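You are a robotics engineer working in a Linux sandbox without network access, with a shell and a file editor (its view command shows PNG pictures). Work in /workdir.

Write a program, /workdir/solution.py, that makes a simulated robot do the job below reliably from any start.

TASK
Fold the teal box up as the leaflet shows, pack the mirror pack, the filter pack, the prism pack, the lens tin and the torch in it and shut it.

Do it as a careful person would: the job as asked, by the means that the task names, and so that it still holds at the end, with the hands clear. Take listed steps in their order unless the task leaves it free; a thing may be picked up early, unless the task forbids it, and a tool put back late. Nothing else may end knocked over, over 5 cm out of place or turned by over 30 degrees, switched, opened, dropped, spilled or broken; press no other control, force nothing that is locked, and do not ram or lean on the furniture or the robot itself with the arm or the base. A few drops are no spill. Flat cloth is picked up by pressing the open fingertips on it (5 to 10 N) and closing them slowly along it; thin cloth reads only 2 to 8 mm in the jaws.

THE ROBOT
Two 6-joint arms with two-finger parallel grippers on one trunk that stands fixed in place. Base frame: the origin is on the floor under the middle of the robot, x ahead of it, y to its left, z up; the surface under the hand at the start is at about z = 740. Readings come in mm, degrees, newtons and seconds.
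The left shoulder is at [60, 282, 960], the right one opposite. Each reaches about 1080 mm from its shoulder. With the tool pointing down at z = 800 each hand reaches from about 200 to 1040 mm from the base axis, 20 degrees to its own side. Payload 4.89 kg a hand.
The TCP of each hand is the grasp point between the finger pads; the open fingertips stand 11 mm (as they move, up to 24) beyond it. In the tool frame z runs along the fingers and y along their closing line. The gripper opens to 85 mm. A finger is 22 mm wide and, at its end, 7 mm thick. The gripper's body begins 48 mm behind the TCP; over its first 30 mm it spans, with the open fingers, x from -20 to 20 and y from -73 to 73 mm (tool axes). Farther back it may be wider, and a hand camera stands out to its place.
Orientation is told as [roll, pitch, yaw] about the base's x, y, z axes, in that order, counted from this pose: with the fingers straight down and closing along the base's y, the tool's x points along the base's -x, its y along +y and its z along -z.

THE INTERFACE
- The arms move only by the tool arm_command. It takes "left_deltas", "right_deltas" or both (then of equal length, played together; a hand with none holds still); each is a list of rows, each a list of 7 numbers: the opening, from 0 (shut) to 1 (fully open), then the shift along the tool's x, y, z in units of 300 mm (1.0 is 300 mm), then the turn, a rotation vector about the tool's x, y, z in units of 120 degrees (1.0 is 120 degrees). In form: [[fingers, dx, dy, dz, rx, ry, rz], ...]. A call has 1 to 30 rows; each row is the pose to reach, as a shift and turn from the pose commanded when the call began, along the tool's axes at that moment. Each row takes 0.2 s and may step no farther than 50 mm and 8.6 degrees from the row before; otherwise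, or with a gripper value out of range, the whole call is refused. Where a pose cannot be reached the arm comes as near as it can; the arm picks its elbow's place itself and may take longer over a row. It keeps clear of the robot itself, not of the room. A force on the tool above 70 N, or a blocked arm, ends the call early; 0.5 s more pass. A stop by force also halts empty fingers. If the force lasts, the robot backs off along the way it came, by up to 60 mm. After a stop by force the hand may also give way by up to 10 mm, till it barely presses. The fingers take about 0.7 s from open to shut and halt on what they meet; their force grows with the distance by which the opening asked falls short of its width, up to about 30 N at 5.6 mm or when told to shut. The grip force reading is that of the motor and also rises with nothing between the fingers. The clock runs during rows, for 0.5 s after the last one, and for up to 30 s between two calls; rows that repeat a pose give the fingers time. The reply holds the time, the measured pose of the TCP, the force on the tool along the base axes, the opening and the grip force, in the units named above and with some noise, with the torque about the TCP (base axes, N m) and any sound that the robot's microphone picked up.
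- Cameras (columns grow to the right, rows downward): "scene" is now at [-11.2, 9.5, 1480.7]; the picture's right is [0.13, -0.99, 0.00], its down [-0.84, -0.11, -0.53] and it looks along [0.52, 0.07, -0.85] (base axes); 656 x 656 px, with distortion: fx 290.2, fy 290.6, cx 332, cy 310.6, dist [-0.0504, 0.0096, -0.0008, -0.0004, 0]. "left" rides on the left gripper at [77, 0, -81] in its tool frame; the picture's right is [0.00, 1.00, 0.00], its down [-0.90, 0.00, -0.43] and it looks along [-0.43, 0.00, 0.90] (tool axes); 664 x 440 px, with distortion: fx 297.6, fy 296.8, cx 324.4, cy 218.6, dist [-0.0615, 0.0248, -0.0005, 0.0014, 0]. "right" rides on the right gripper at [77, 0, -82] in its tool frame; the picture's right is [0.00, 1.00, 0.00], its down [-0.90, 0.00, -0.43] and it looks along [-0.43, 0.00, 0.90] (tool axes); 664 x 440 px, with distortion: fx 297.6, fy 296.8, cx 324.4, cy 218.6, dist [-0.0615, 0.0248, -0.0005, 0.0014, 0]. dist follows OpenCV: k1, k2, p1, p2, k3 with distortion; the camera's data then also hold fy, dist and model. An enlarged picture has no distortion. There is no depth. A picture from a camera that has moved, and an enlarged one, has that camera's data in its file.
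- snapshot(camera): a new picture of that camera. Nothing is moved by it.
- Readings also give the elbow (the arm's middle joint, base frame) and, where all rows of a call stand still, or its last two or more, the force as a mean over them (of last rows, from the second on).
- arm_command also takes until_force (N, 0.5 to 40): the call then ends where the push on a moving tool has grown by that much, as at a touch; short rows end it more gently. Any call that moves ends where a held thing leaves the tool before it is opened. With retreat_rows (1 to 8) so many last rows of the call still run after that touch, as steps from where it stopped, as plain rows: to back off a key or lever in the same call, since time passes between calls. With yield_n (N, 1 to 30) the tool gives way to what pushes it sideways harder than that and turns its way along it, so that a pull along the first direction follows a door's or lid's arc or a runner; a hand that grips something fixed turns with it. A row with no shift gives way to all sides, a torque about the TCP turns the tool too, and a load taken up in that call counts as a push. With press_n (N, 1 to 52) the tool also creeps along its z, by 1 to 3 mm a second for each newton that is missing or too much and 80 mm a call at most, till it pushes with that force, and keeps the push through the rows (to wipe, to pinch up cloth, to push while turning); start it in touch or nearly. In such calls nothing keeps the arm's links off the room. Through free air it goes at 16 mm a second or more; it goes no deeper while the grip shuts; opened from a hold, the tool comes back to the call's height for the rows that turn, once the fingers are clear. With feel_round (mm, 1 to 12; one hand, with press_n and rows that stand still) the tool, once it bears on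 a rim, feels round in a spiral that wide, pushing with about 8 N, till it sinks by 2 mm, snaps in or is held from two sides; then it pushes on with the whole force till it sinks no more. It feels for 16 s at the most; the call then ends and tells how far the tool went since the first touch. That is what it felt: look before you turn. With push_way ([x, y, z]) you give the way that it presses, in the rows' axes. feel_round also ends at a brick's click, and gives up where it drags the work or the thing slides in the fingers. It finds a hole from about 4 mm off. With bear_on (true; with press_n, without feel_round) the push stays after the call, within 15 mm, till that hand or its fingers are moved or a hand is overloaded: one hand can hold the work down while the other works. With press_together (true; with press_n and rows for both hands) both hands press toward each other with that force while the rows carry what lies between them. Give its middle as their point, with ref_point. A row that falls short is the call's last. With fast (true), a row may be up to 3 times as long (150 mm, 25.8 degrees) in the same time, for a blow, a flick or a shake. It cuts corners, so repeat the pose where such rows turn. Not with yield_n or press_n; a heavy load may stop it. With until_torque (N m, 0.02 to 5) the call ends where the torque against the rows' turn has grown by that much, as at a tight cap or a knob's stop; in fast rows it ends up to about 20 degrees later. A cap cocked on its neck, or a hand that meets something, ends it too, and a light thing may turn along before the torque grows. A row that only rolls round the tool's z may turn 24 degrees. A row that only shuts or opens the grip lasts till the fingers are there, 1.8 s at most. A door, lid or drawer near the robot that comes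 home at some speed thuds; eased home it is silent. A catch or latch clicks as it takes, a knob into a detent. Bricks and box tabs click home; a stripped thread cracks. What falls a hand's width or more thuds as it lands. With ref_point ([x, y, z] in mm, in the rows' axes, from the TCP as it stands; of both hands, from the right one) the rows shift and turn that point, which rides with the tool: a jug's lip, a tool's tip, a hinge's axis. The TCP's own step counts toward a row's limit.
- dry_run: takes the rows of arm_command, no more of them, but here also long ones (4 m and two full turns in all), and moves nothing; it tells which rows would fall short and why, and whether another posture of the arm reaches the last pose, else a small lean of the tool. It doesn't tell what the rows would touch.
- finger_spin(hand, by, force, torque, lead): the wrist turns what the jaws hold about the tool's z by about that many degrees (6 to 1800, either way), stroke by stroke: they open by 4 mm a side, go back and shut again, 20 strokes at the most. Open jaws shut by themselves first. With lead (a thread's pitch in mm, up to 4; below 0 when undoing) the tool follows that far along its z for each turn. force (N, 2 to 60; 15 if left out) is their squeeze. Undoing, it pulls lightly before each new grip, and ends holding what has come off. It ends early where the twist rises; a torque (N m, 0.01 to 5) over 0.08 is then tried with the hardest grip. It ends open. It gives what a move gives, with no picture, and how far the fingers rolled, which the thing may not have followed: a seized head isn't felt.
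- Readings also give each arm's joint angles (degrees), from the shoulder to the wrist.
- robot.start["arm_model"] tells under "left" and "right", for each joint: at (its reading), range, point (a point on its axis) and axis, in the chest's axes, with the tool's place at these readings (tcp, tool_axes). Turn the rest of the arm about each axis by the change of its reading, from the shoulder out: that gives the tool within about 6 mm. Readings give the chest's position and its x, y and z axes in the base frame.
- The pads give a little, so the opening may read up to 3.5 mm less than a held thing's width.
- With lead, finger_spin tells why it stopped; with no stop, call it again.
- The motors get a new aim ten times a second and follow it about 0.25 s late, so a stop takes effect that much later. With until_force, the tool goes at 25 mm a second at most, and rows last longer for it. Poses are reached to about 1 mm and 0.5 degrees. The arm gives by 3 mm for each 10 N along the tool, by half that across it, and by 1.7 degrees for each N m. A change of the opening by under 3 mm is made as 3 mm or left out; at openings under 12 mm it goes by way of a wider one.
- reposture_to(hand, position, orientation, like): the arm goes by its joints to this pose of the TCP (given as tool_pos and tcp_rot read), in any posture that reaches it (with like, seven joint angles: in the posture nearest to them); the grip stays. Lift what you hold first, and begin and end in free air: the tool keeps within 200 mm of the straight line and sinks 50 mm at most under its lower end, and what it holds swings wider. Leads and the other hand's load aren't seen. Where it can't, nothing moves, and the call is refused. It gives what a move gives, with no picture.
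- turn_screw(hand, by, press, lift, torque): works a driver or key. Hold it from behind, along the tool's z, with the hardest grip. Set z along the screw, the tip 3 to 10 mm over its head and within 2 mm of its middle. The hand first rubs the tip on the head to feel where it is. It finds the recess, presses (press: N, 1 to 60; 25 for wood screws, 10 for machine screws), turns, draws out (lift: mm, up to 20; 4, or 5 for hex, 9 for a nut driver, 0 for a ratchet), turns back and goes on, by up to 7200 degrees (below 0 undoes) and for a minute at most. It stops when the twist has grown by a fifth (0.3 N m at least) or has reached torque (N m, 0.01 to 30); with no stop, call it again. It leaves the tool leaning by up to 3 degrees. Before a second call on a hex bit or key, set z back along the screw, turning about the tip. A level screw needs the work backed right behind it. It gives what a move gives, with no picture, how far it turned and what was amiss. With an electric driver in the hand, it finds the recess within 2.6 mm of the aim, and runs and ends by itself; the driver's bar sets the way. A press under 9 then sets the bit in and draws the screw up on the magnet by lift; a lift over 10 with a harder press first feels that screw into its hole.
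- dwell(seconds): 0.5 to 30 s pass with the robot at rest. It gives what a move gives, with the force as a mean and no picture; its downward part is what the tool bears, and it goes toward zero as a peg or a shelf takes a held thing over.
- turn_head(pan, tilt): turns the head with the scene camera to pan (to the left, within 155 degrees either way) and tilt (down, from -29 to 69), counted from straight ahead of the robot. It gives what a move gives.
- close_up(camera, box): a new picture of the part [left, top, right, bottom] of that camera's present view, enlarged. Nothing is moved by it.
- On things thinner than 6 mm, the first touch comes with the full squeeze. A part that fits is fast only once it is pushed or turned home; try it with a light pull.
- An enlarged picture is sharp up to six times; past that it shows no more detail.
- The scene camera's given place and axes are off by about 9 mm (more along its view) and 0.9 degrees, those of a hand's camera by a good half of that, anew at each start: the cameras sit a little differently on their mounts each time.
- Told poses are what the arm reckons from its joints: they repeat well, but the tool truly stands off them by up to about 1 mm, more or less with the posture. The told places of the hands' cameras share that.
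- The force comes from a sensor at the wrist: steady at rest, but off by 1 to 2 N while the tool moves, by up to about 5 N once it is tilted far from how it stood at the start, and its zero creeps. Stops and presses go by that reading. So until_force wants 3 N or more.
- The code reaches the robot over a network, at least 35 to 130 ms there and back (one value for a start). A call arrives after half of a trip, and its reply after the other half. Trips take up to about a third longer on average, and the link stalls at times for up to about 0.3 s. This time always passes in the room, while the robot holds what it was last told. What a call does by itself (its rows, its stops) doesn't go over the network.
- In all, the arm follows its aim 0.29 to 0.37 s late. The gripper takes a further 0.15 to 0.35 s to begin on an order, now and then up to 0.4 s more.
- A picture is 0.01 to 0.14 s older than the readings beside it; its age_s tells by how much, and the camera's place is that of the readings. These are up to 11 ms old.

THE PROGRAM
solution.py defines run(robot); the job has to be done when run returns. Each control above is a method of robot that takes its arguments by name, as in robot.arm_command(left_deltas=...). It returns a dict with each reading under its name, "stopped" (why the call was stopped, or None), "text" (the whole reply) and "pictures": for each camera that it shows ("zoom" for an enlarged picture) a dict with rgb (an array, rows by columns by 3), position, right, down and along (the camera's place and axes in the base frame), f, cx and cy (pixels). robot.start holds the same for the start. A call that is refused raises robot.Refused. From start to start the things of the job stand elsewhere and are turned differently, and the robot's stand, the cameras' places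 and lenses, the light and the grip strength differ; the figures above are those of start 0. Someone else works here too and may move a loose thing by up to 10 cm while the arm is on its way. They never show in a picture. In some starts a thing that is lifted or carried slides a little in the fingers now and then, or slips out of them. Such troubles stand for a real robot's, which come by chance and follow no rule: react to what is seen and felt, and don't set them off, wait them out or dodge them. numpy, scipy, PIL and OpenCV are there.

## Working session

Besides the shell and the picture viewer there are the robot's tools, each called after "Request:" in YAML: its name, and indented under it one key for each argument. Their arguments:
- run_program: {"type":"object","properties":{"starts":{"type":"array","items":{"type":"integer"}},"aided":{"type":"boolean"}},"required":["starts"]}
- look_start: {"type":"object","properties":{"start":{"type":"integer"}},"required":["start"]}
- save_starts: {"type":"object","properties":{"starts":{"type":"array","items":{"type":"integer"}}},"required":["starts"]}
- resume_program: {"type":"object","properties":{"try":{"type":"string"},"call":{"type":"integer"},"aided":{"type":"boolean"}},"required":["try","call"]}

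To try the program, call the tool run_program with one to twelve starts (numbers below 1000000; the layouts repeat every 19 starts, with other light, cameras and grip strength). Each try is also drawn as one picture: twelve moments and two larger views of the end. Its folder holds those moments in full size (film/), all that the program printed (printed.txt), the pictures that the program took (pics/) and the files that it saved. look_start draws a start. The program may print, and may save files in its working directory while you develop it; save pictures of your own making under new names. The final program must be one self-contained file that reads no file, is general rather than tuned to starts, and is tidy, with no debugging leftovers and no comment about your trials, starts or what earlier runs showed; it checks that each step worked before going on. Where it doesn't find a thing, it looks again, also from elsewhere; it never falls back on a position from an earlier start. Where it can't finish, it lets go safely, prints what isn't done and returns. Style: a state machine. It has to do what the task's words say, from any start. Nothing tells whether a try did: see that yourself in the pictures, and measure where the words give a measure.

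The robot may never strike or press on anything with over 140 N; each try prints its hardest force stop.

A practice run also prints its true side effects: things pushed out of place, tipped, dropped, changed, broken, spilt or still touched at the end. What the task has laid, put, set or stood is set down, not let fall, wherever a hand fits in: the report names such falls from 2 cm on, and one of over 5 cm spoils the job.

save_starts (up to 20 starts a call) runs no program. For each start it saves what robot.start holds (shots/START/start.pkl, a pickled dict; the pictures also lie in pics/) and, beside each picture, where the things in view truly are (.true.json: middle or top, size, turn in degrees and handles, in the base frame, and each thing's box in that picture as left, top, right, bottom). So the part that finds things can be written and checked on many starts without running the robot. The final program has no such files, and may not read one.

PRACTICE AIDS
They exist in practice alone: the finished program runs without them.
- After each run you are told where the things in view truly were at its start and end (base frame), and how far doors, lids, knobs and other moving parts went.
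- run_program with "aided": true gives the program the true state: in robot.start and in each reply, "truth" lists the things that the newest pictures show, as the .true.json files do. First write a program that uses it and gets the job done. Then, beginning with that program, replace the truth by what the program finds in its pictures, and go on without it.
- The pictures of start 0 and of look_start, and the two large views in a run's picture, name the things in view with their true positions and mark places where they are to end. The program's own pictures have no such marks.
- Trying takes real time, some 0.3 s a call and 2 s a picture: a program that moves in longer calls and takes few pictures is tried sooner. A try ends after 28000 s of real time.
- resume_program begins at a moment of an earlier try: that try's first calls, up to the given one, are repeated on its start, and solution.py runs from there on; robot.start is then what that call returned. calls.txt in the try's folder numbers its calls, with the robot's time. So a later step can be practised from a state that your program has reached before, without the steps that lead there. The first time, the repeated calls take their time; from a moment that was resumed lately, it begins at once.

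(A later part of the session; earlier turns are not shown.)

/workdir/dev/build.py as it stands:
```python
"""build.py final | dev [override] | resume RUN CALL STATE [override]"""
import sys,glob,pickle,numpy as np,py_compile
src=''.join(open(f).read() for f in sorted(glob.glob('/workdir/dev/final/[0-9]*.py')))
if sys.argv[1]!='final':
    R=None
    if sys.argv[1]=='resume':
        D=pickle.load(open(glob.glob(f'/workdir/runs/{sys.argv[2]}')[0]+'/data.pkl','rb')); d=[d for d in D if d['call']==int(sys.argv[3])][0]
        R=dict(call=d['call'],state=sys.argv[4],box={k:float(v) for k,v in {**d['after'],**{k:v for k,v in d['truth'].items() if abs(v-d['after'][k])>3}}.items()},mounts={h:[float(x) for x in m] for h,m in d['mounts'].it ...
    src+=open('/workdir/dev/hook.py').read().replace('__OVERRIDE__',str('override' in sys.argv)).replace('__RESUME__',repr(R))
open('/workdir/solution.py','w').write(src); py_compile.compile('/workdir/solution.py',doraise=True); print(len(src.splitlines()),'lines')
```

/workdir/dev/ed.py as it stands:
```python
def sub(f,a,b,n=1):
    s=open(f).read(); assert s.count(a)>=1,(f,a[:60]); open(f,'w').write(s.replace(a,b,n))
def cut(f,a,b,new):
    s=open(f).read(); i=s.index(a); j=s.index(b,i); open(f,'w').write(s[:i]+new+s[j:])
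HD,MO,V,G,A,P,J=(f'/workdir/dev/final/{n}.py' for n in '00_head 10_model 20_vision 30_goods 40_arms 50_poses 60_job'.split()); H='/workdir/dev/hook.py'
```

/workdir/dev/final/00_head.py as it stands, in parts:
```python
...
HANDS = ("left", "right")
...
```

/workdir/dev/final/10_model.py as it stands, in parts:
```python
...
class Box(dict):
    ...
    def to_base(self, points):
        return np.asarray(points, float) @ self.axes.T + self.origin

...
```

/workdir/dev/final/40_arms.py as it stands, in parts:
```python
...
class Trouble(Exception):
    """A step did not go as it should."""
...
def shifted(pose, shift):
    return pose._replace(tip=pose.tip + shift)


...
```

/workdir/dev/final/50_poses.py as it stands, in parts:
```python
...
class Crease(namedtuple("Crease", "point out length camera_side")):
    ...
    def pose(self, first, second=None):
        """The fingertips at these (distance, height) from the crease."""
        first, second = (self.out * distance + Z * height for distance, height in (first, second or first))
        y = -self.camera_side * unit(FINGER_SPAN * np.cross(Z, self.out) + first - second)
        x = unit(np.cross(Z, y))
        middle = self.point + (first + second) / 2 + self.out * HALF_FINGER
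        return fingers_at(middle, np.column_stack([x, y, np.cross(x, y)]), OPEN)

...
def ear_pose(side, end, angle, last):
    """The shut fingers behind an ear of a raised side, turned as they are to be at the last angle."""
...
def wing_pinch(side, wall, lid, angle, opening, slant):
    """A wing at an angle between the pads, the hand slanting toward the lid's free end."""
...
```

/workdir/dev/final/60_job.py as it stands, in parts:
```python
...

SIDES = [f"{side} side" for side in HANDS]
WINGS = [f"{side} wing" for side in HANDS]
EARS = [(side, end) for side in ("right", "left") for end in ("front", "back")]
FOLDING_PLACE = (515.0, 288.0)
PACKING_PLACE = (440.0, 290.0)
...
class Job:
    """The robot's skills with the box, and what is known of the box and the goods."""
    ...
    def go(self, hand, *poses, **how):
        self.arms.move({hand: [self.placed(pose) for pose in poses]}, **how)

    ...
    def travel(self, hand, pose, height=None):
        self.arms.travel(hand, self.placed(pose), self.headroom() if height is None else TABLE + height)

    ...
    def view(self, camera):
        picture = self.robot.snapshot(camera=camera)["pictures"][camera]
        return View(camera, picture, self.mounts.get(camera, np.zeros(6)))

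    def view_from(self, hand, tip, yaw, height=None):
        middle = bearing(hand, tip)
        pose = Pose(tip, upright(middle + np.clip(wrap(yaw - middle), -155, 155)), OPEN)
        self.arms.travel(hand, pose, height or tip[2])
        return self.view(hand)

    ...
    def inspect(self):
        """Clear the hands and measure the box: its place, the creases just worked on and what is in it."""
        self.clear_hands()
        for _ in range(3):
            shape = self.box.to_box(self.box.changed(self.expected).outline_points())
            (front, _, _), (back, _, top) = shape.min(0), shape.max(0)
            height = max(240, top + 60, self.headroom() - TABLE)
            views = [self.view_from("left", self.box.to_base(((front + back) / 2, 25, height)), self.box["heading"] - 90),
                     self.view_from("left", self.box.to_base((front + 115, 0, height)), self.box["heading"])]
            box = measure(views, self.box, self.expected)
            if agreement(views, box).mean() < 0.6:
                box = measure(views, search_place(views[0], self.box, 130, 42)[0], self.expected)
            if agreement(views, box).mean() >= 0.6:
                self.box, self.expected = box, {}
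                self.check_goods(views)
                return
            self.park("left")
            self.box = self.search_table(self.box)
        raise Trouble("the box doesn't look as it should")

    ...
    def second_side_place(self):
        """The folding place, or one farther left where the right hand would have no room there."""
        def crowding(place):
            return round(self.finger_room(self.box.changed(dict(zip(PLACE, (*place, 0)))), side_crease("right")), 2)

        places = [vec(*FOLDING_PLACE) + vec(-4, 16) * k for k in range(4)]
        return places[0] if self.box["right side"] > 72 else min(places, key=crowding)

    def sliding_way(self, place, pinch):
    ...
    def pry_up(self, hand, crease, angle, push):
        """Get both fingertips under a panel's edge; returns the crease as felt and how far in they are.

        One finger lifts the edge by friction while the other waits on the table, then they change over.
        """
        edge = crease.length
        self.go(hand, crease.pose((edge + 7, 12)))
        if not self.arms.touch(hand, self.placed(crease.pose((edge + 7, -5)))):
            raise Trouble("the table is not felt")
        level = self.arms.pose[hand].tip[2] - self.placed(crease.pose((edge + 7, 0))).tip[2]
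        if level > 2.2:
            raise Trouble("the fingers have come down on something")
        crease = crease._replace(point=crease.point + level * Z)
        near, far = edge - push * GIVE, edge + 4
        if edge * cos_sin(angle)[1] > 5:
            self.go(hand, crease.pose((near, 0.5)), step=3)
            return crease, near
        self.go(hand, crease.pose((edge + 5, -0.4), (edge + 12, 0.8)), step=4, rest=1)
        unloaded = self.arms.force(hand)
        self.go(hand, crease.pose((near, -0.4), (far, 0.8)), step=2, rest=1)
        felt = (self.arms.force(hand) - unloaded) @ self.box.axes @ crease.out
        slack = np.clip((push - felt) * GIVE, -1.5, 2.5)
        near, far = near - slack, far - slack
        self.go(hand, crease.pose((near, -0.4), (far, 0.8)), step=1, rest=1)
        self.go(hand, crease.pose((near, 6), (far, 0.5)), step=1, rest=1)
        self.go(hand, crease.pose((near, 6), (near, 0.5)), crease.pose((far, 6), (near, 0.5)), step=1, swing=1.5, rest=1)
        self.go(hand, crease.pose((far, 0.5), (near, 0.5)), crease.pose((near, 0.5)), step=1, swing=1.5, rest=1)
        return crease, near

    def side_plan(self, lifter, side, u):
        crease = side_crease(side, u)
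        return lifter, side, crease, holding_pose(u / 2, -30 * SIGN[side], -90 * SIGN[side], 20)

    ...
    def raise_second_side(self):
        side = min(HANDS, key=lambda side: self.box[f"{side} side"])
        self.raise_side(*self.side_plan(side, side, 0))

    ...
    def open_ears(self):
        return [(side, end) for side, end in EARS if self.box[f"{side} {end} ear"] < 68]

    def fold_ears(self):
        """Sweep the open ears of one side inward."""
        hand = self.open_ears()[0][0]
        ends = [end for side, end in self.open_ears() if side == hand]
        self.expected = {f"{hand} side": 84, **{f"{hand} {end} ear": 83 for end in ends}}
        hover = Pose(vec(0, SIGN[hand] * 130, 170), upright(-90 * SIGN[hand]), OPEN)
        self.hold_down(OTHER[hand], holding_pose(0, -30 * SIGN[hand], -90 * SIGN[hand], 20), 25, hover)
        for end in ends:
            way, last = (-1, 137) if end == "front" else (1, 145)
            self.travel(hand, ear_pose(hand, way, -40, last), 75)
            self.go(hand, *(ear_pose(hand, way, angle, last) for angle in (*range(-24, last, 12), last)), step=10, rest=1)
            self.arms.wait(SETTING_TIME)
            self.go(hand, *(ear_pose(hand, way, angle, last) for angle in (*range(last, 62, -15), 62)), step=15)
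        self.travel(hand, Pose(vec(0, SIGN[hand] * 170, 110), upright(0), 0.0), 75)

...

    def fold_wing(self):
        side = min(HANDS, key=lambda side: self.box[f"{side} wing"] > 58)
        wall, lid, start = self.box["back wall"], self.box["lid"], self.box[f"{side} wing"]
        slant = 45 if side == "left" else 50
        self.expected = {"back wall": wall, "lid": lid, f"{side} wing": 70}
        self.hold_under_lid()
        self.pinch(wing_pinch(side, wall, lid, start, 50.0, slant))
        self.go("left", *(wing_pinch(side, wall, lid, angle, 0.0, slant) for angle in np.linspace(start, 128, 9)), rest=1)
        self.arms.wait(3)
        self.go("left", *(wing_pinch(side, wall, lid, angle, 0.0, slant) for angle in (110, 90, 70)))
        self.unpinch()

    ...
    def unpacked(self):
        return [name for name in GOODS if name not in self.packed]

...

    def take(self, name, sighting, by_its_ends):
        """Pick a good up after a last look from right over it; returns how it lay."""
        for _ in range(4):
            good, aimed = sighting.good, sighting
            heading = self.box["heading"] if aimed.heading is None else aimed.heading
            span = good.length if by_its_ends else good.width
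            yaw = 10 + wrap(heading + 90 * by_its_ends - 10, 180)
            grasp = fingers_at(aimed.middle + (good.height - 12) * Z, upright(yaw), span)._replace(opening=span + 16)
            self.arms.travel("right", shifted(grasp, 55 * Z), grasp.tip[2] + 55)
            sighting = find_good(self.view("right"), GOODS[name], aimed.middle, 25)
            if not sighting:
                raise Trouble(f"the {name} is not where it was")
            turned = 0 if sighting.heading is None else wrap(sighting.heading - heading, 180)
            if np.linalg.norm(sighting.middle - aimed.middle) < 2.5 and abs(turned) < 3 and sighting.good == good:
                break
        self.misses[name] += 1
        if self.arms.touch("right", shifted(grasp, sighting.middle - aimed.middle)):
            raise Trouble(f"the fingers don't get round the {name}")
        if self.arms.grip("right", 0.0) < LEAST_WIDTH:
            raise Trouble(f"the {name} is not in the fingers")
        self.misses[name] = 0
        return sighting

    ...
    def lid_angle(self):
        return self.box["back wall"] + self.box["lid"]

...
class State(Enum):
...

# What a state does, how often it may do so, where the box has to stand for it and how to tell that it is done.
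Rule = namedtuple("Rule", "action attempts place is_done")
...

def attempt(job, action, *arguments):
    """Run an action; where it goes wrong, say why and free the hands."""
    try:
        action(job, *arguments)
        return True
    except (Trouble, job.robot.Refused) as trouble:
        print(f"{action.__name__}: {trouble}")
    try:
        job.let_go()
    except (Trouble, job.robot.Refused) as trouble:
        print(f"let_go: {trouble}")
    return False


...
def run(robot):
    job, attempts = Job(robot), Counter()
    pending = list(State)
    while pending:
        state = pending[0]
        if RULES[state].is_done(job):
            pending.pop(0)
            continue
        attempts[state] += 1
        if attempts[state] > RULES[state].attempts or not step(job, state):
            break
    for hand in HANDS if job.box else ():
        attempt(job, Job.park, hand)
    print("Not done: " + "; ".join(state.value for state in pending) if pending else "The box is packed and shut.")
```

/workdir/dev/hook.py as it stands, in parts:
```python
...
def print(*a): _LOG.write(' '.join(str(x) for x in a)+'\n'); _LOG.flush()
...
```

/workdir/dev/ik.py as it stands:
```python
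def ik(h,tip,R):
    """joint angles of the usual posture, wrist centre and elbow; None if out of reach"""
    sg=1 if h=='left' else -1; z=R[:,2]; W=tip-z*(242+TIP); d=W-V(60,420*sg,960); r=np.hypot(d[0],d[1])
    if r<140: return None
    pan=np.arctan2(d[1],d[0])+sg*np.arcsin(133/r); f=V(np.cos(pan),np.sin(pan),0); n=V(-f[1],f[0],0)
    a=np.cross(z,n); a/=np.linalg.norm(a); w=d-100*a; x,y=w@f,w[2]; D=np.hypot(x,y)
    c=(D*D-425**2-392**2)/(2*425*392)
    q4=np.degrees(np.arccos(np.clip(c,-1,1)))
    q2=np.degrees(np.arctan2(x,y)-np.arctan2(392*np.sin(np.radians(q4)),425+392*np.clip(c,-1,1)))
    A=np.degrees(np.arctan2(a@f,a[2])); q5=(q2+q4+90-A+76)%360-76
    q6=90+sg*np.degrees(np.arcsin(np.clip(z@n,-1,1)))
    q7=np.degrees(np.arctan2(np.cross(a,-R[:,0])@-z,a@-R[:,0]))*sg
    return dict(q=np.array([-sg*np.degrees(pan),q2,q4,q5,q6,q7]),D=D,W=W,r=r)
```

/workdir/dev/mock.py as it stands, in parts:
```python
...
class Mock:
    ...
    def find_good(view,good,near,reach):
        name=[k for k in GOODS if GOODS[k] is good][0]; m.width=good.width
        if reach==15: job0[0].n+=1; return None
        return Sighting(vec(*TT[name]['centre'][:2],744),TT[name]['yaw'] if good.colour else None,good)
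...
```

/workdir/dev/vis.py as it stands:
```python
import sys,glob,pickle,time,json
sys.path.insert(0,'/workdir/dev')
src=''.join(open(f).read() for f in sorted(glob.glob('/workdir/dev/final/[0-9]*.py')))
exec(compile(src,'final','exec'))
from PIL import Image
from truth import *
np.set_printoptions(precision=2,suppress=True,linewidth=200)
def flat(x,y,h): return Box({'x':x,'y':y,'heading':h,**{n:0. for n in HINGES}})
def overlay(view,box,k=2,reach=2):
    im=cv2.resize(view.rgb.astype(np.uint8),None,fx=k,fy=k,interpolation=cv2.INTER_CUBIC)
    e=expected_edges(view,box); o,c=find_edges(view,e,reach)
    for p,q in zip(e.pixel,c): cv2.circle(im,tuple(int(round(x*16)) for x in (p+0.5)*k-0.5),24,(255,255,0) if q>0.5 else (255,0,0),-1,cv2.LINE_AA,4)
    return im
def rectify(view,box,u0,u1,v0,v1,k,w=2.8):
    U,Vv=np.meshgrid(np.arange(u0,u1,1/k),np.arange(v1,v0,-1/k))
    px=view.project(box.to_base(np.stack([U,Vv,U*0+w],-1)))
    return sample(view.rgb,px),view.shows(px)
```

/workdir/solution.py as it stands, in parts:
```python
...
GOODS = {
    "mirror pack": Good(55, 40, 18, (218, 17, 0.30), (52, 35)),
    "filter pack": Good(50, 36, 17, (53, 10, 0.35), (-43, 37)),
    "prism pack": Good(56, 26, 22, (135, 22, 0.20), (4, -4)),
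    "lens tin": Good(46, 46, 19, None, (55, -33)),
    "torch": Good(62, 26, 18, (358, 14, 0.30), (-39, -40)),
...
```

View /tmp/m.png

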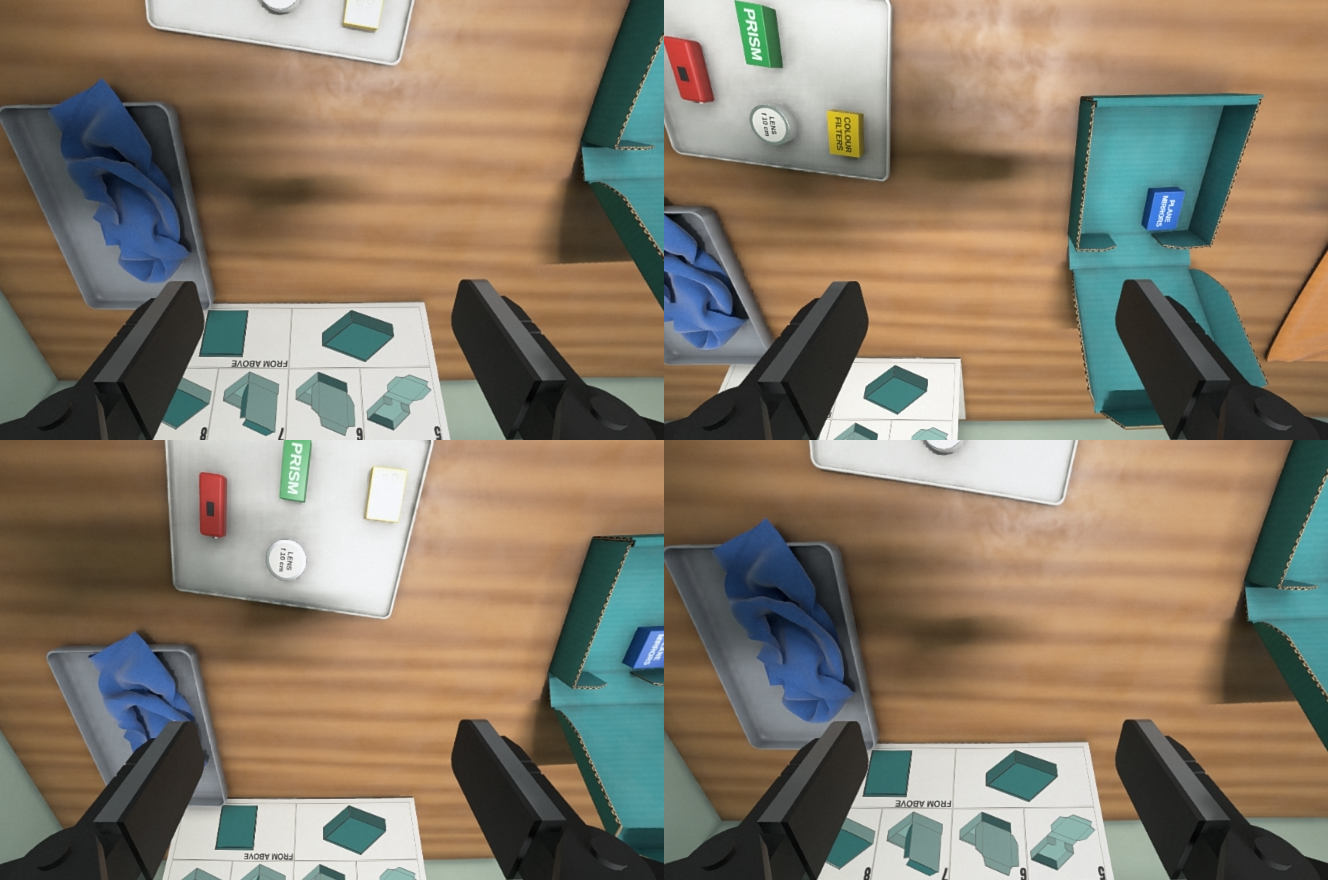

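```bash
cd /workdir && python3 - <<'E'
exec(open('dev/ed.py').read())
sub(J,'''    def take(self, name, sighting, by_its_ends):
''','''    def look_closely(self, name, near, hover):
        """Find a good under a hovering pose; where glare hides it, look from beside that pose and come back."""
        for shift in ((0, 0, 0), (0, 70, 30), (0, -70, 30), (-60, 0, 30)):
            self.arms.travel("right", shifted(hover, shift), hover.tip[2] + shift[2])
            sighting = find_good(self.view("right"), GOODS[name], near, 25)
            if sighting:
                if any(shift):
                    self.arms.travel("right", hover, hover.tip[2])
                return sighting
        raise Trouble(f"the {name} is not where it was")

    def take(self, name, sighting, by_its_ends):
''')
sub(J,'''            self.arms.travel("right", shifted(grasp, 55 * Z), grasp.tip[2] + 55)
            sighting = find_good(self.view("right"), GOODS[name], aimed.middle, 25)
            if not sighting:
                raise Trouble(f"the {name} is not where it was")
''','''            sighting = self.look_closely(name, aimed.middle, shifted(grasp, 55 * Z))
''')
# line lengths
sub(J,'''            views = [self.view_from("left", self.box.to_base(((front + back) / 2, 25, height)), self.box["heading"] - 90),
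                     self.view_from("left", self.box.to_base((front + 115, 0, height)), self.box["heading"])]
''','''            views = [self.view_from("left", self.box.to_base((u, v, height)), self.box["heading"] + yaw)
                     for u, v, yaw in (((front + back) / 2, 25, -90), (front + 115, 0, 0))]
''')
sub(J,'''        self.go(hand, crease.pose((near, 6), (near, 0.5)), crease.pose((far, 6), (near, 0.5)), step=1, swing=1.5, rest=1)
        self.go(hand, crease.pose((far, 0.5), (near, 0.5)), crease.pose((near, 0.5)), step=1, swing=1.5, rest=1)
''','''        for places in (((near, 6), (far, 6)), ((far, 0.5), (near, 0.5))):
            self.go(hand, *(crease.pose(place, (near, 0.5)) for place in places), step=1, swing=1.5, rest=1)
''')
sub(J,'''            self.go(hand, *(ear_pose(hand, way, angle, last) for angle in (*range(-24, last, 12), last)), step=10, rest=1)
''','''            self.go(hand, *(ear_pose(hand, way, a, last) for a in (*range(-24, last, 12), last)), step=10, rest=1)
''')
sub(J,'''            self.go(hand, *(ear_pose(hand, way, angle, last) for angle in (*range(last, 62, -15), 62)), step=15)
''','''            self.go(hand, *(ear_pose(hand, way, a, last) for a in (*range(last, 62, -15), 62)), step=15)
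''')
sub(J,'''        self.go("left", *(wing_pinch(side, wall, lid, angle, 0.0, slant) for angle in np.linspace(start, 128, 9)), rest=1)
''','''        self.go("left", *(wing_pinch(side, wall, lid, a, 0.0, slant) for a in np.linspace(start, 128, 9)), rest=1)
''')
sub(J,'''        self.go("left", *(wing_pinch(side, wall, lid, angle, 0.0, slant) for angle in (110, 90, 70)))
''','''        self.go("left", *(wing_pinch(side, wall, lid, a, 0.0, slant) for a in (110, 90, 70)))
''')
cut(J,'''# What a state does, how often''','''def attempt(job''','''def folding_place(job):
    return FOLDING_PLACE


def packing_place(job):
    return PACKING_PLACE


# What a state does, how often it may do so, where the box has to stand for it and how to tell that it is done.
Rule = namedtuple("Rule", "action attempts place is_done")
RULES = {
    State.FIND_BLANK: Rule(Job.find_blank, 4, None, lambda job: bool(job.table_views)),
    State.FIRST_SIDE: Rule(Job.raise_first_side, 6, None, lambda job: len(job.flat_sides()) < 2),
    State.SECOND_SIDE: Rule(Job.raise_second_side, 8, Job.second_side_place, lambda job: not job.flat_sides()),
    State.EARS: Rule(Job.fold_ears, 8, folding_place, lambda job: not job.open_ears()),
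    State.FRONT_WALL: Rule(Job.raise_front_wall, 6, folding_place, lambda job: job.box["front wall"] > 30),
    State.ROLL: Rule(Job.roll_front_wall, 5, folding_place, Job.front_is_locked),
    State.LID: Rule(Job.lift_lid, 8, packing_place, lambda job: job.lid_angle() > 14),
    State.BACK_WALL: Rule(Job.raise_back_wall, 5, packing_place, lambda job: job.box["back wall"] > 26),
    State.WINGS: Rule(Job.fold_wing, 7, packing_place, lambda job: not job.flat_wings()),
    State.FLAP: Rule(Job.fold_flap, 5, packing_place, lambda job: job.box["flap"] > 58),
    State.PACK: Rule(Job.pack_good, 20, packing_place, lambda job: not job.unpacked()),
    State.WINGS_IN: Rule(Job.guide_wings_in, 4, packing_place, lambda job: job.lid_angle() > 138),
    State.FLAP_IN: Rule(Job.tuck_flap, 4, None, Job.is_shut),
}


''')
sub(J,'''SIDES = [f"{side} side" for side in HANDS]
WINGS = [f"{side} wing" for side in HANDS]
''','')
sub(J,'''    def side_plan(self, lifter, side, u):
''','''    def flat_sides(self):
        return [side for side in HANDS if self.box[f"{side} side"] < 72]

    def side_plan(self, lifter, side, u):
''')
sub(J,'''        side = min(HANDS, key=lambda side: self.box[f"{side} side"])
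''','''        side = min(self.flat_sides(), key=lambda side: self.box[f"{side} side"])
''')
sub(J,'''    def fold_wing(self):
        side = min(HANDS, key=lambda side: self.box[f"{side} wing"] > 58)
''','''    def flat_wings(self):
        return [side for side in HANDS if self.box[f"{side} wing"] < 58]

    def fold_wing(self):
        side = self.flat_wings()[0]
''')
sub(J,'''        return places[0] if self.box["right side"] > 72 else min(places, key=crowding)
''','''        return min(places, key=crowding) if "right" in self.flat_sides() else places[0]
''')
sub(J,'''    print("Not done: " + "; ".join(state.value for state in pending) if pending else "The box is packed and shut.")
''','''    if pending:
        print("Not done: " + "; ".join(state.value for state in pending) + ".")
    else:
        print("The box is packed and shut.")
''')
E
awk 'length>120{print FILENAME": "FNR": "length}' dev/final/*.py; python3 dev/build.py dev && python3 dev/mock.py 0 5 | tail -5
```

```text
1521 lines
  t 1038 calls 411
start 5 39
  first left left 0.0
The box is packed and shut.
  t 1050 calls 422
```

Request:
run_program:
  starts: [23,25,27,28,31,32,33,34,36,19,26]
  aided: true

```text
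start 23: the program ran to its end; ended at 1177 s after 514 calls; force stops 0; side effects: none; picture: runs/045_start23/film.png
truly, at the start (base frame, mm): teal box middle [391.0, 214.0, 741.0], turned -69.0 degrees; mirror pack middle [332.0, -195.0, 753.0], turned 121.0 degrees; teal box inside top [392.0, 215.0, 743.0], turned -69.0 degrees; filter pack middle [285.0, -119.0, 752.0], turned 121.0 degrees; prism pack middle [404.0, -151.0, 755.0], turned 121.0 degrees; lens tin middle [358.0, -74.0, 753.0], turned 121.0 degrees; torch middle [454.0, -69.0, 753.0], turned 121.0 degrees; blue cloth middle [611.0, -358.0, 766.0], its own corners [[733.0, -355.0, 745.0], [625.0, -395.0, 745.0], [490.0, -385.0, 764.0], [623.0, -365.0, 792.0]], 20% lying open; grey tray middle [635.0, -385.0, 752.0], turned -180.0 degrees; teal box lid middle [601.0, 297.0, 741.0], turned to 0.0 degrees (shut 90.0, open 0.0); teal box lid flap middle [700.0, 335.0, 741.0], turned to 0.0 degrees (shut 90.0, open 0.0); teal box right lid wing middle [641.0, 204.0, 741.0], turned to 0.0 degrees (shut 90.0, open 0.0); teal box left lid wing middle [568.0, 391.0, 741.0], turned to 0.0 degrees (shut 90.0, open 0.0); teal box back wall middle [498.0, 256.0, 741.0], turned to -0.0 degrees (shut 90.0, open 0.0); teal box right back ear middle [538.0, 153.0, 741.0], turned to 0.0 degrees (shut 90.0, open 0.0); teal box left back ear middle [458.0, 359.0, 741.0], turned to 0.0 degrees (shut 90.0, open 0.0)
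truly, at the end (base frame, mm): teal box middle [443.0, 295.0, 741.0], turned -89.0 degrees; teal box inside top [445.0, 295.0, 743.0], turned -89.0 degrees; cream goods tray middle [381.0, -113.0, 746.0], turned 121.0 degrees; teal box left lid wing middle [444.0, 377.0, 771.0], turned to 87.8 degrees (shut 90.0, open 0.0); teal box left side middle [441.0, 381.0, 766.0], turned to 89.7 degrees (shut 90.0, open 0.0); orange t-shirt middle [645.0, 705.0, 746.0], its own corners (two of the hem, then the upper outer ends) [[811.0, 829.0, 742.0], [478.0, 829.0, 742.0], [576.0, 726.0, 745.0], [713.0, 722.0, 745.0]], the middle of its top edge [645.0, 805.0, 746.0], 49% lying open; teal box lid middle [449.0, 295.0, 789.0], turned to 90.6 degrees (shut 90.0, open 0.0); teal box right side middle [446.0, 208.0, 766.0], turned to 89.7 degrees (shut 90.0, open 0.0); teal box right lid wing middle [448.0, 212.0, 771.0], turned to 87.8 degrees (shut 90.0, open 0.0); teal box wall top middle [355.0, 293.0, 789.0], turned to 91.2 degrees (shut 90.0, open 0.0); teal box back wall middle [535.0, 297.0, 766.0], turned to 89.5 degrees (shut 90.0, open 0.0); teal box lid flap middle [362.0, 293.0, 770.0], turned to 89.5 degrees (shut 90.0, open 0.0); teal box inner wall middle [359.0, 293.0, 766.0], turned to 88.0 degrees (shut 90.0, open 0.0); teal box front wall middle [352.0, 292.0, 766.0], turned to 89.4 degrees (shut 90.0, open 0.0); blue cloth middle [611.0, -358.0, 766.0], its own corners [[733.0, -355.0, 745.0], [625.0, -395.0, 745.0], [490.0, -385.0, 764.0], [623.0, -365.0, 792.0]], 20% lying open; grey tray middle [635.0, -385.0, 752.0], turned -180.0 degrees
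truly, parts that move: teal box lid turns from 90 (shut) to 0 (open) degrees: 0 at the start, -0.2 to 90.6 on the way, 90.6 at the end; teal box lid flap turns from 90 (shut) to 0 (open) degrees: 0 at the start, 0 to 123.1 on the way, 89.5 at the end; teal box right lid wing turns from 90 (shut) to 0 (open) degrees: 0 at the start, 0 to 126.3 on the way, 87.8 at the end; teal box left lid wing turns from 90 (shut) to 0 (open) degrees: 0 at the start, 0 to 127.8 on the way, 87.8 at the end; teal box back wall turns from 90 (shut) to 0 (open) degrees: -0 at the start, -0 to 90.4 on the way, 89.5 at the end; teal box right back ear turns from 90 (shut) to 0 (open) degrees: 0 at the start, -27.5 to 146.3 on the way, 89.6 at the end; teal box left back ear turns from 90 (shut) to 0 (open) degrees: 0 at the start, -27.9 to 144.3 on the way, 89.6 at the end; teal box right front ear turns from 90 (shut) to 0 (open) degrees: -0 at the start, -27.6 to 135.6 on the way, 89.6 at the end
 The box is packed and shut.

start 25: the program ran to its end; ended at 1281 s after 559 calls; force stops 0; side effects: none; picture: runs/045_start25/film.png
truly, at the start (base frame, mm): teal box middle [494.0, 92.0, 741.0], turned -50.0 degrees; mirror pack middle [482.0, -207.0, 753.0], turned -92.0 degrees; teal box inside top [496.0, 93.0, 743.0], turned -50.0 degrees; filter pack middle [479.0, -296.0, 752.0], turned -92.0 degrees; prism pack middle [397.0, -203.0, 755.0], turned -92.0 degrees; lens tin middle [394.0, -293.0, 753.0], turned -92.0 degrees; torch middle [311.0, -245.0, 753.0], turned -92.0 degrees; blue cloth middle [611.0, -458.0, 766.0], its own corners [[733.0, -455.0, 745.0], [625.0, -495.0, 745.0], [490.0, -485.0, 764.0], [623.0, -465.0, 792.0]], 20% lying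 open; grey tray middle [635.0, -485.0, 752.0], turned -180.0 degrees; teal box right side middle [566.0, 8.0, 741.0], turned to 0.0 degrees (shut 90.0, open 0.0); teal box right back ear middle [654.0, 82.0, 741.0], turned to 0.0 degrees (shut 90.0, open 0.0); teal box right front ear middle [476.0, -68.0, 741.0], turned to -0.0 degrees (shut 90.0, open 0.0); teal box back wall middle [583.0, 167.0, 741.0], turned to -0.0 degrees (shut 90.0, open 0.0); cream goods tray middle [396.0, -248.0, 746.0], turned -92.0 degrees; teal box front wall middle [406.0, 18.0, 741.0], turned to -0.0 degrees (shut 90.0, open 0.0); teal box wall top middle [385.0, 0.0, 741.0], turned to -0.0 degrees (shut 90.0, open 0.0)
truly, at the end (base frame, mm): teal box middle [441.0, 296.0, 741.0], turned -88.0 degrees; teal box inside top [443.0, 296.0, 743.0], turned -88.0 degrees; teal box left lid wing middle [441.0, 379.0, 771.0], turned to 87.8 degrees (shut 90.0, open 0.0); teal box left side middle [439.0, 382.0, 766.0], turned to 89.8 degrees (shut 90.0, open 0.0); cream goods tray middle [396.0, -248.0, 746.0], turned -92.0 degrees; orange t-shirt middle [645.0, 605.0, 746.0], its own corners (two of the hem, then the upper outer ends) [[811.0, 729.0, 742.0], [478.0, 729.0, 742.0], [576.0, 626.0, 745.0], [713.0, 622.0, 745.0]], the middle of its top edge [645.0, 705.0, 746.0], 49% lying open; teal box lid middle [447.0, 296.0, 789.0], turned to 90.7 degrees (shut 90.0, open 0.0); teal box right side middle [444.0, 209.0, 766.0], turned to 89.6 degrees (shut 90.0, open 0.0); teal box right lid wing middle [446.0, 213.0, 771.0], turned to 87.7 degrees (shut 90.0, open 0.0); teal box wall top middle [353.0, 293.0, 789.0], turned to 93.3 degrees (shut 90.0, open 0.0); teal box back wall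 middle [533.0, 298.0, 766.0], turned to 89.5 degrees (shut 90.0, open 0.0); teal box lid flap middle [360.0, 294.0, 769.0], turned to 89.3 degrees (shut 90.0, open 0.0); teal box inner wall middle [357.0, 293.0, 765.0], turned to 85.9 degrees (shut 90.0, open 0.0); teal box front wall middle [349.0, 293.0, 766.0], turned to 89.4 degrees (shut 90.0, open 0.0)
truly, parts that move: teal box right side turns from 90 (shut) to 0 (open) degrees: 0 at the start, 0 to 145.9 on the way, 89.6 at the end; teal box right back ear turns from 90 (shut) to 0 (open) degrees: 0 at the start, -27.2 to 143.4 on the way, 89.5 at the end; teal box right front ear turns from 90 (shut) to 0 (open) degrees: -0 at the start, -27.2 to 137.6 on the way, 89.6 at the end; teal box back wall turns from 90 (shut) to 0 (open) degrees: -0 at the start, -0 to 90.3 on the way, 89.5 at the end; teal box front wall turns from 90 (shut) to 0 (open) degrees: -0 at the start, -0 to 90.7 on the way, 89.4 at the end; teal box wall top turns from 90 (shut) to 0 (open) degrees: -0 at the start, -0 to 98.4 on the way, 93.3 at the end; teal box inner wall turns from 90 (shut) to 0 (open) degrees: 0 at the start, 0 to 108.5 on the way, 85.9 at the end; teal box left back ear turns from 90 (shut) to 0 (open) degrees: 0 at the start, -28.7 to 145.8 on the way, 89.6 at the end
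 The box is packed and shut.

start 27: the program ran to its end; ended at 1157 s after 519 calls; force stops 0; side effects: none; picture: runs/045_start27/film.png
truly, at the start (base frame, mm): teal box middle [535.0, 177.0, 741.0], turned -83.0 degrees; mirror pack middle [479.0, -131.0, 753.0], turned -92.0 degrees; teal box inside top [537.0, 177.0, 743.0], turned -83.0 degrees; filter pack middle [476.0, -221.0, 752.0], turned -92.0 degrees; prism pack middle [394.0, -128.0, 755.0], turned -92.0 degrees; lens tin middle [391.0, -218.0, 753.0], turned -92.0 degrees; torch middle [308.0, -169.0, 753.0], turned -92.0 degrees; teal box back wall middle [650.0, 191.0, 741.0], turned to -0.0 degrees (shut 90.0, open 0.0); teal box right back ear middle [663.0, 81.0, 741.0], turned to 0.0 degrees (shut 90.0, open 0.0); teal box right side middle [548.0, 67.0, 741.0], turned to 0.0 degrees (shut 90.0, open 0.0); teal box lid middle [760.0, 204.0, 741.0], turned to 0.0 degrees (shut 90.0, open 0.0); teal box left back ear middle [636.0, 301.0, 741.0], turned to 0.0 degrees (shut 90.0, open 0.0); teal box right lid wing middle [775.0, 105.0, 741.0], turned to 0.0 degrees (shut 90.0, open 0.0); teal box left side middle [522.0, 287.0, 741.0], turned to 0.0 degrees (shut 90.0, open 0.0); teal box left lid wing middle [751.0, 305.0, 741.0], turned to 0.0 degrees (shut 90.0, open 0.0); teal box front wall middle [420.0, 163.0, 741.0], turned to -0.0 degrees (shut 90.0, open 0.0)
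truly, at the end (base frame, mm): teal box middle [443.0, 293.0, 741.0], turned -89.0 degrees; teal box inside top [445.0, 293.0, 743.0], turned -89.0 degrees; cream goods tray middle [393.0, -173.0, 746.0], turned -92.0 degrees; teal box left lid wing middle [446.0, 376.0, 770.0], turned to 87.7 degrees (shut 90.0, open 0.0); teal box left side middle [442.0, 380.0, 766.0], turned to 89.5 degrees (shut 90.0, open 0.0); orange t-shirt middle [645.0, 655.0, 746.0], its own corners (two of the hem, then the upper outer ends) [[811.0, 779.0, 742.0], [479.0, 779.0, 742.0], [576.0, 676.0, 745.0], [714.0, 671.0, 745.0]], the middle of its top edge [645.0, 755.0, 746.0], 49% lying open; teal box lid middle [450.0, 293.0, 789.0], turned to 92.7 degrees (shut 90.0, open 0.0); teal box right side middle [444.0, 207.0, 766.0], turned to 89.3 degrees (shut 90.0, open 0.0); teal box right lid wing middle [448.0, 211.0, 770.0], turned to 87.7 degrees (shut 90.0, open 0.0); teal box wall top middle [355.0, 293.0, 790.0], turned to 90.3 degrees (shut 90.0, open 0.0); teal box back wall middle [536.0, 294.0, 766.0], turned to 87.5 degrees (shut 90.0, open 0.0); teal box lid flap middle [363.0, 293.0, 769.0], turned to 86.9 degrees (shut 90.0, open 0.0); teal box inner wall middle [359.0, 293.0, 766.0], turned to 88.9 degrees (shut 90.0, open 0.0); teal box front wall middle [351.0, 293.0, 766.0], turned to 89.4 degrees (shut 90.0, open 0.0); blue cloth middle [611.0, -409.0, 766.0], its own corners [[733.0, -405.0, 745.0], [625.0, -445.0, 745.0], [490.0, -435.0, 764.0], [623.0, -415.0, 792.0]], 20% lying open
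truly, parts that move: teal box back wall turns from 90 (shut) to 0 (open) degrees: -0 at the start, -0.1 to 88.2 on the way, 87.5 at the end; teal box right back ear turns from 90 (shut) to 0 (open) degrees: 0 at the start, -26 to 147.5 on the way, 89.4 at the end; teal box right side turns from 90 (shut) to 0 (open) degrees: 0 at the start, 0 to 145.4 on the way, 89.3 at the end; teal box lid turns from 90 (shut) to 0 (open) degrees: 0 at the start, -0.2 to 92.7 on the way, 92.7 at the end; teal box left back ear turns from 90 (shut) to 0 (open) degrees: 0 at the start, -27.9 to 145.1 on the way, 89.4 at the end; teal box right lid wing turns from 90 (shut) to 0 (open) degrees: 0 at the start, 0 to 126.2 on the way, 87.7 at the end; teal box left side turns from 90 (shut) to 0 (open) degrees: 0 at the start, 0 to 146.5 on the way, 89.5 at the end; teal box left lid wing turns from 90 (shut) to 0 (open) degrees: 0 at the start, 0 to 127.9 on the way, 87.7 at the end
 The box is packed and shut.

start 28: the program ran to its end; ended at 1114 s after 510 calls; force stops 0; side effects: none; picture: runs/045_start28/film.png
truly, at the start (base frame, mm): teal box middle [570.0, 221.0, 741.0], turned -83.0 degrees; mirror pack middle [539.0, -159.0, 753.0], turned -96.0 degrees; teal box inside top [572.0, 221.0, 743.0], turned -83.0 degrees; filter pack middle [529.0, -249.0, 752.0], turned -96.0 degrees; prism pack middle [454.0, -150.0, 755.0], turned -96.0 degrees; lens tin middle [445.0, -240.0, 753.0], turned -96.0 degrees; torch middle [365.0, -187.0, 753.0], turned -96.0 degrees; teal box back wall middle [685.0, 236.0, 741.0], turned to -0.0 degrees (shut 90.0, open 0.0); teal box left back ear middle [670.0, 345.0, 741.0], turned to 0.0 degrees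 (shut 90.0, open 0.0); blue cloth middle [661.0, -408.0, 766.0], its own corners [[783.0, -405.0, 745.0], [675.0, -445.0, 745.0], [540.0, -435.0, 764.0], [673.0, -415.0, 792.0]], 20% lying open; teal box left side middle [556.0, 330.0, 741.0], turned to 0.0 degrees (shut 90.0, open 0.0); teal box lid middle [794.0, 250.0, 741.0], turned to 0.0 degrees (shut 90.0, open 0.0); teal box left lid wing middle [784.0, 350.0, 741.0], turned to 0.0 degrees (shut 90.0, open 0.0); teal box right back ear middle [699.0, 126.0, 741.0], turned to 0.0 degrees (shut 90.0, open 0.0); cream goods tray middle [450.0, -195.0, 746.0], turned -96.0 degrees; teal box right side middle [584.0, 111.0, 741.0], turned to 0.0 degrees (shut 90.0, open 0.0)
truly, at the end (base frame, mm): teal box middle [435.0, 293.0, 741.0], turned -90.0 degrees; teal box inside top [436.0, 293.0, 743.0], turned -90.0 degrees; cream goods tray middle [450.0, -195.0, 746.0], turned -96.0 degrees; teal box left lid wing middle [439.0, 376.0, 771.0], turned to 87.7 degrees (shut 90.0, open 0.0); teal box left side middle [435.0, 380.0, 766.0], turned to 89.4 degrees (shut 90.0, open 0.0); teal box lid middle [442.0, 293.0, 789.0], turned to 92.7 degrees (shut 90.0, open 0.0); teal box right side middle [434.0, 206.0, 766.0], turned to 89.3 degrees (shut 90.0, open 0.0); teal box right lid wing middle [438.0, 210.0, 771.0], turned to 87.7 degrees (shut 90.0, open 0.0); orange t-shirt middle [695.0, 655.0, 746.0], its own corners (two of the hem, then the upper outer ends) [[861.0, 779.0, 742.0], [528.0, 779.0, 742.0], [626.0, 676.0, 745.0], [763.0, 672.0, 745.0]], the middle of its top edge [695.0, 755.0, 746.0], 49% lying open; teal box wall top middle [346.0, 294.0, 789.0], turned to 91.1 degrees (shut 90.0, open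 0.0); teal box back wall middle [527.0, 292.0, 766.0], turned to 87.4 degrees (shut 90.0, open 0.0); teal box lid flap middle [354.0, 294.0, 770.0], turned to 86.9 degrees (shut 90.0, open 0.0); teal box inner wall middle [350.0, 294.0, 766.0], turned to 88.0 degrees (shut 90.0, open 0.0); teal box front wall middle [343.0, 294.0, 766.0], turned to 89.4 degrees (shut 90.0, open 0.0)
truly, parts that move: teal box back wall turns from 90 (shut) to 0 (open) degrees: -0 at the start, -0.1 to 87.7 on the way, 87.4 at the end; teal box left back ear turns from 90 (shut) to 0 (open) degrees: 0 at the start, -31.5 to 146.7 on the way, 89.4 at the end; teal box left side turns from 90 (shut) to 0 (open) degrees: 0 at the start, 0 to 147.5 on the way, 89.4 at the end; teal box lid turns from 90 (shut) to 0 (open) degrees: 0 at the start, -0.2 to 92.7 on the way, 92.7 at the end; teal box left lid wing turns from 90 (shut) to 0 (open) degrees: 0 at the start, 0 to 127.7 on the way, 87.7 at the end; teal box right back ear turns from 90 (shut) to 0 (open) degrees: 0 at the start, -26 to 145.8 on the way, 89.4 at the end; teal box right side turns from 90 (shut) to 0 (open) degrees: 0 at the start, 0 to 145.5 on the way, 89.3 at the end; teal box right front ear turns from 90 (shut) to 0 (open) degrees: -0 at the start, -26.1 to 135.2 on the way, 89.6 at the end
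 The box is packed and shut.

start 31: the program ran to its end; ended at 1108 s after 510 calls; force stops 0; side effects: none; picture: runs/045_start31/film.png
truly, at the start (base frame, mm): teal box middle [447.0, 221.0, 741.0], turned -58.0 degrees; mirror pack middle [396.0, -66.0, 753.0], turned -1.0 degrees; teal box inside top [448.0, 222.0, 743.0], turned -58.0 degrees; filter pack middle [486.0, -67.0, 752.0], turned -1.0 degrees; prism pack middle [395.0, -151.0, 755.0], turned -1.0 degrees; lens tin middle [485.0, -152.0, 753.0], turned -1.0 degrees; torch middle [439.0, -237.0, 753.0], turned -1.0 degrees; blue cloth middle [711.0, -358.0, 766.0], its own corners [[833.0, -355.0, 745.0], [725.0, -395.0, 745.0], [590.0, -385.0, 764.0], [723.0, -365.0, 792.0]], 20% lying open; teal box right back ear middle [603.0, 188.0, 741.0], turned to 0.0 degrees (shut 90.0, open 0.0); teal box right side middle [505.0, 127.0, 741.0], turned to 0.0 degrees (shut 90.0, open 0.0); cream goods tray middle [440.0, -152.0, 746.0], turned -1.0 degrees; teal box back wall middle [545.0, 282.0, 741.0], turned to -0.0 degrees (shut 90.0, open 0.0); grey tray middle [735.0, -385.0, 752.0], turned -180.0 degrees; teal box right lid wing middle [695.0, 257.0, 741.0], turned to 0.0 degrees (shut 90.0, open 0.0); teal box lid middle [639.0, 340.0, 741.0], turned to 0.0 degrees (shut 90.0, open 0.0); teal box right front ear middle [406.0, 65.0, 741.0], turned to -0.0 degrees (shut 90.0, open 0.0)
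truly, at the end (base frame, mm): teal box middle [444.0, 293.0, 741.0], turned -90.0 degrees; teal box inside top [445.0, 293.0, 743.0], turned -90.0 degrees; cream goods tray middle [440.0, -152.0, 746.0], turned -1.0 degrees; teal box left lid wing middle [447.0, 376.0, 770.0], turned to 87.7 degrees (shut 90.0, open 0.0); teal box left side middle [444.0, 380.0, 766.0], turned to 89.6 degrees (shut 90.0, open 0.0); teal box lid middle [450.0, 293.0, 789.0], turned to 91.6 degrees (shut 90.0, open 0.0); teal box right side middle [443.0, 206.0, 766.0], turned to 89.5 degrees (shut 90.0, open 0.0); teal box right lid wing middle [446.0, 210.0, 770.0], turned to 87.7 degrees (shut 90.0, open 0.0); teal box wall top middle [355.0, 293.0, 789.0], turned to 93.0 degrees (shut 90.0, open 0.0); teal box lid flap middle [363.0, 293.0, 769.0], turned to 88.3 degrees (shut 90.0, open 0.0); teal box back wall middle [536.0, 293.0, 766.0], turned to 88.8 degrees (shut 90.0, open 0.0); teal box inner wall middle [359.0, 293.0, 766.0], turned to 86.1 degrees (shut 90.0, open 0.0); teal box front wall middle [352.0, 293.0, 766.0], turned to 89.4 degrees (shut 90.0, open 0.0); orange t-shirt middle [745.0, 705.0, 746.0], its own corners (two of the hem, then the upper outer ends) [[911.0, 829.0, 742.0], [578.0, 829.0, 742.0], [676.0, 726.0, 745.0], [813.0, 722.0, 745.0]], the middle of its top edge [745.0, 805.0, 746.0], 49% lying open; blue cloth middle [711.0, -358.0, 766.0], its own corners [[833.0, -355.0, 745.0], [725.0, -395.0, 745.0], [590.0, -385.0, 764.0], [723.0, -365.0, 792.0]], 20% lying open
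truly, parts that move: teal box right back ear turns from 90 (shut) to 0 (open) degrees: 0 at the start, -27.9 to 146.3 on the way, 89.5 at the end; teal box right side turns from 90 (shut) to 0 (open) degrees: 0 at the start, 0 to 146.4 on the way, 89.5 at the end; teal box back wall turns from 90 (shut) to 0 (open) degrees: -0 at the start, -0.3 to 89.6 on the way, 88.8 at the end; teal box right lid wing turns from 90 (shut) to 0 (open) degrees: 0 at the start, 0 to 126.7 on the way, 87.7 at the end; teal box lid turns from 90 (shut) to 0 (open) degrees: 0 at the start, -0.2 to 91.6 on the way, 91.6 at the end; teal box right front ear turns from 90 (shut) to 0 (open) degrees: -0 at the start, -27.9 to 136.4 on the way, 89.6 at the end; teal box inner wall turns from 90 (shut) to 0 (open) degrees: -0 at the start, -0 to 108.9 on the way, 86.1 at the end; teal box wall top turns from 90 (shut) to 0 (open) degrees: -0 at the start, -0 to 97.2 on the way, 93 at the end
 The box is packed and shut.

start 32: the program ran to its end; ended at 1169 s after 514 calls; force stops 0; side effects: none; picture: runs/045_start32/film.png
truly, at the start (base frame, mm): teal box middle [478.0, 216.0, 741.0], turned -101.0 degrees; mirror pack middle [574.0, -78.0, 753.0], turned -88.0 degrees; teal box inside top [480.0, 216.0, 743.0], turned -101.0 degrees; filter pack middle [577.0, -168.0, 752.0], turned -88.0 degrees; prism pack middle [489.0, -80.0, 755.0], turned -88.0 degrees; lens tin middle [492.0, -170.0, 753.0], turned -88.0 degrees; torch middle [406.0, -128.0, 753.0], turned -88.0 degrees; blue cloth middle [711.0, -358.0, 766.0], its own corners [[833.0, -355.0, 745.0], [725.0, -395.0, 745.0], [590.0, -385.0, 764.0], [723.0, -365.0, 792.0]], 20% lying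 open; teal box left lid wing middle [723.0, 269.0, 741.0], turned to 0.0 degrees (shut 90.0, open 0.0); grey tray middle [735.0, -385.0, 752.0], turned -180.0 degrees; teal box left back ear middle [613.0, 301.0, 741.0], turned to 0.0 degrees (shut 90.0, open 0.0); teal box lid middle [700.0, 171.0, 741.0], turned to 0.0 degrees (shut 90.0, open 0.0); teal box back wall middle [591.0, 193.0, 741.0], turned to -0.0 degrees (shut 90.0, open 0.0); teal box left side middle [500.0, 324.0, 741.0], turned to 0.0 degrees (shut 90.0, open 0.0); teal box lid flap middle [804.0, 150.0, 741.0], turned to 0.0 degrees (shut 90.0, open 0.0); teal box right lid wing middle [683.0, 72.0, 741.0], turned to 0.0 degrees (shut 90.0, open 0.0)
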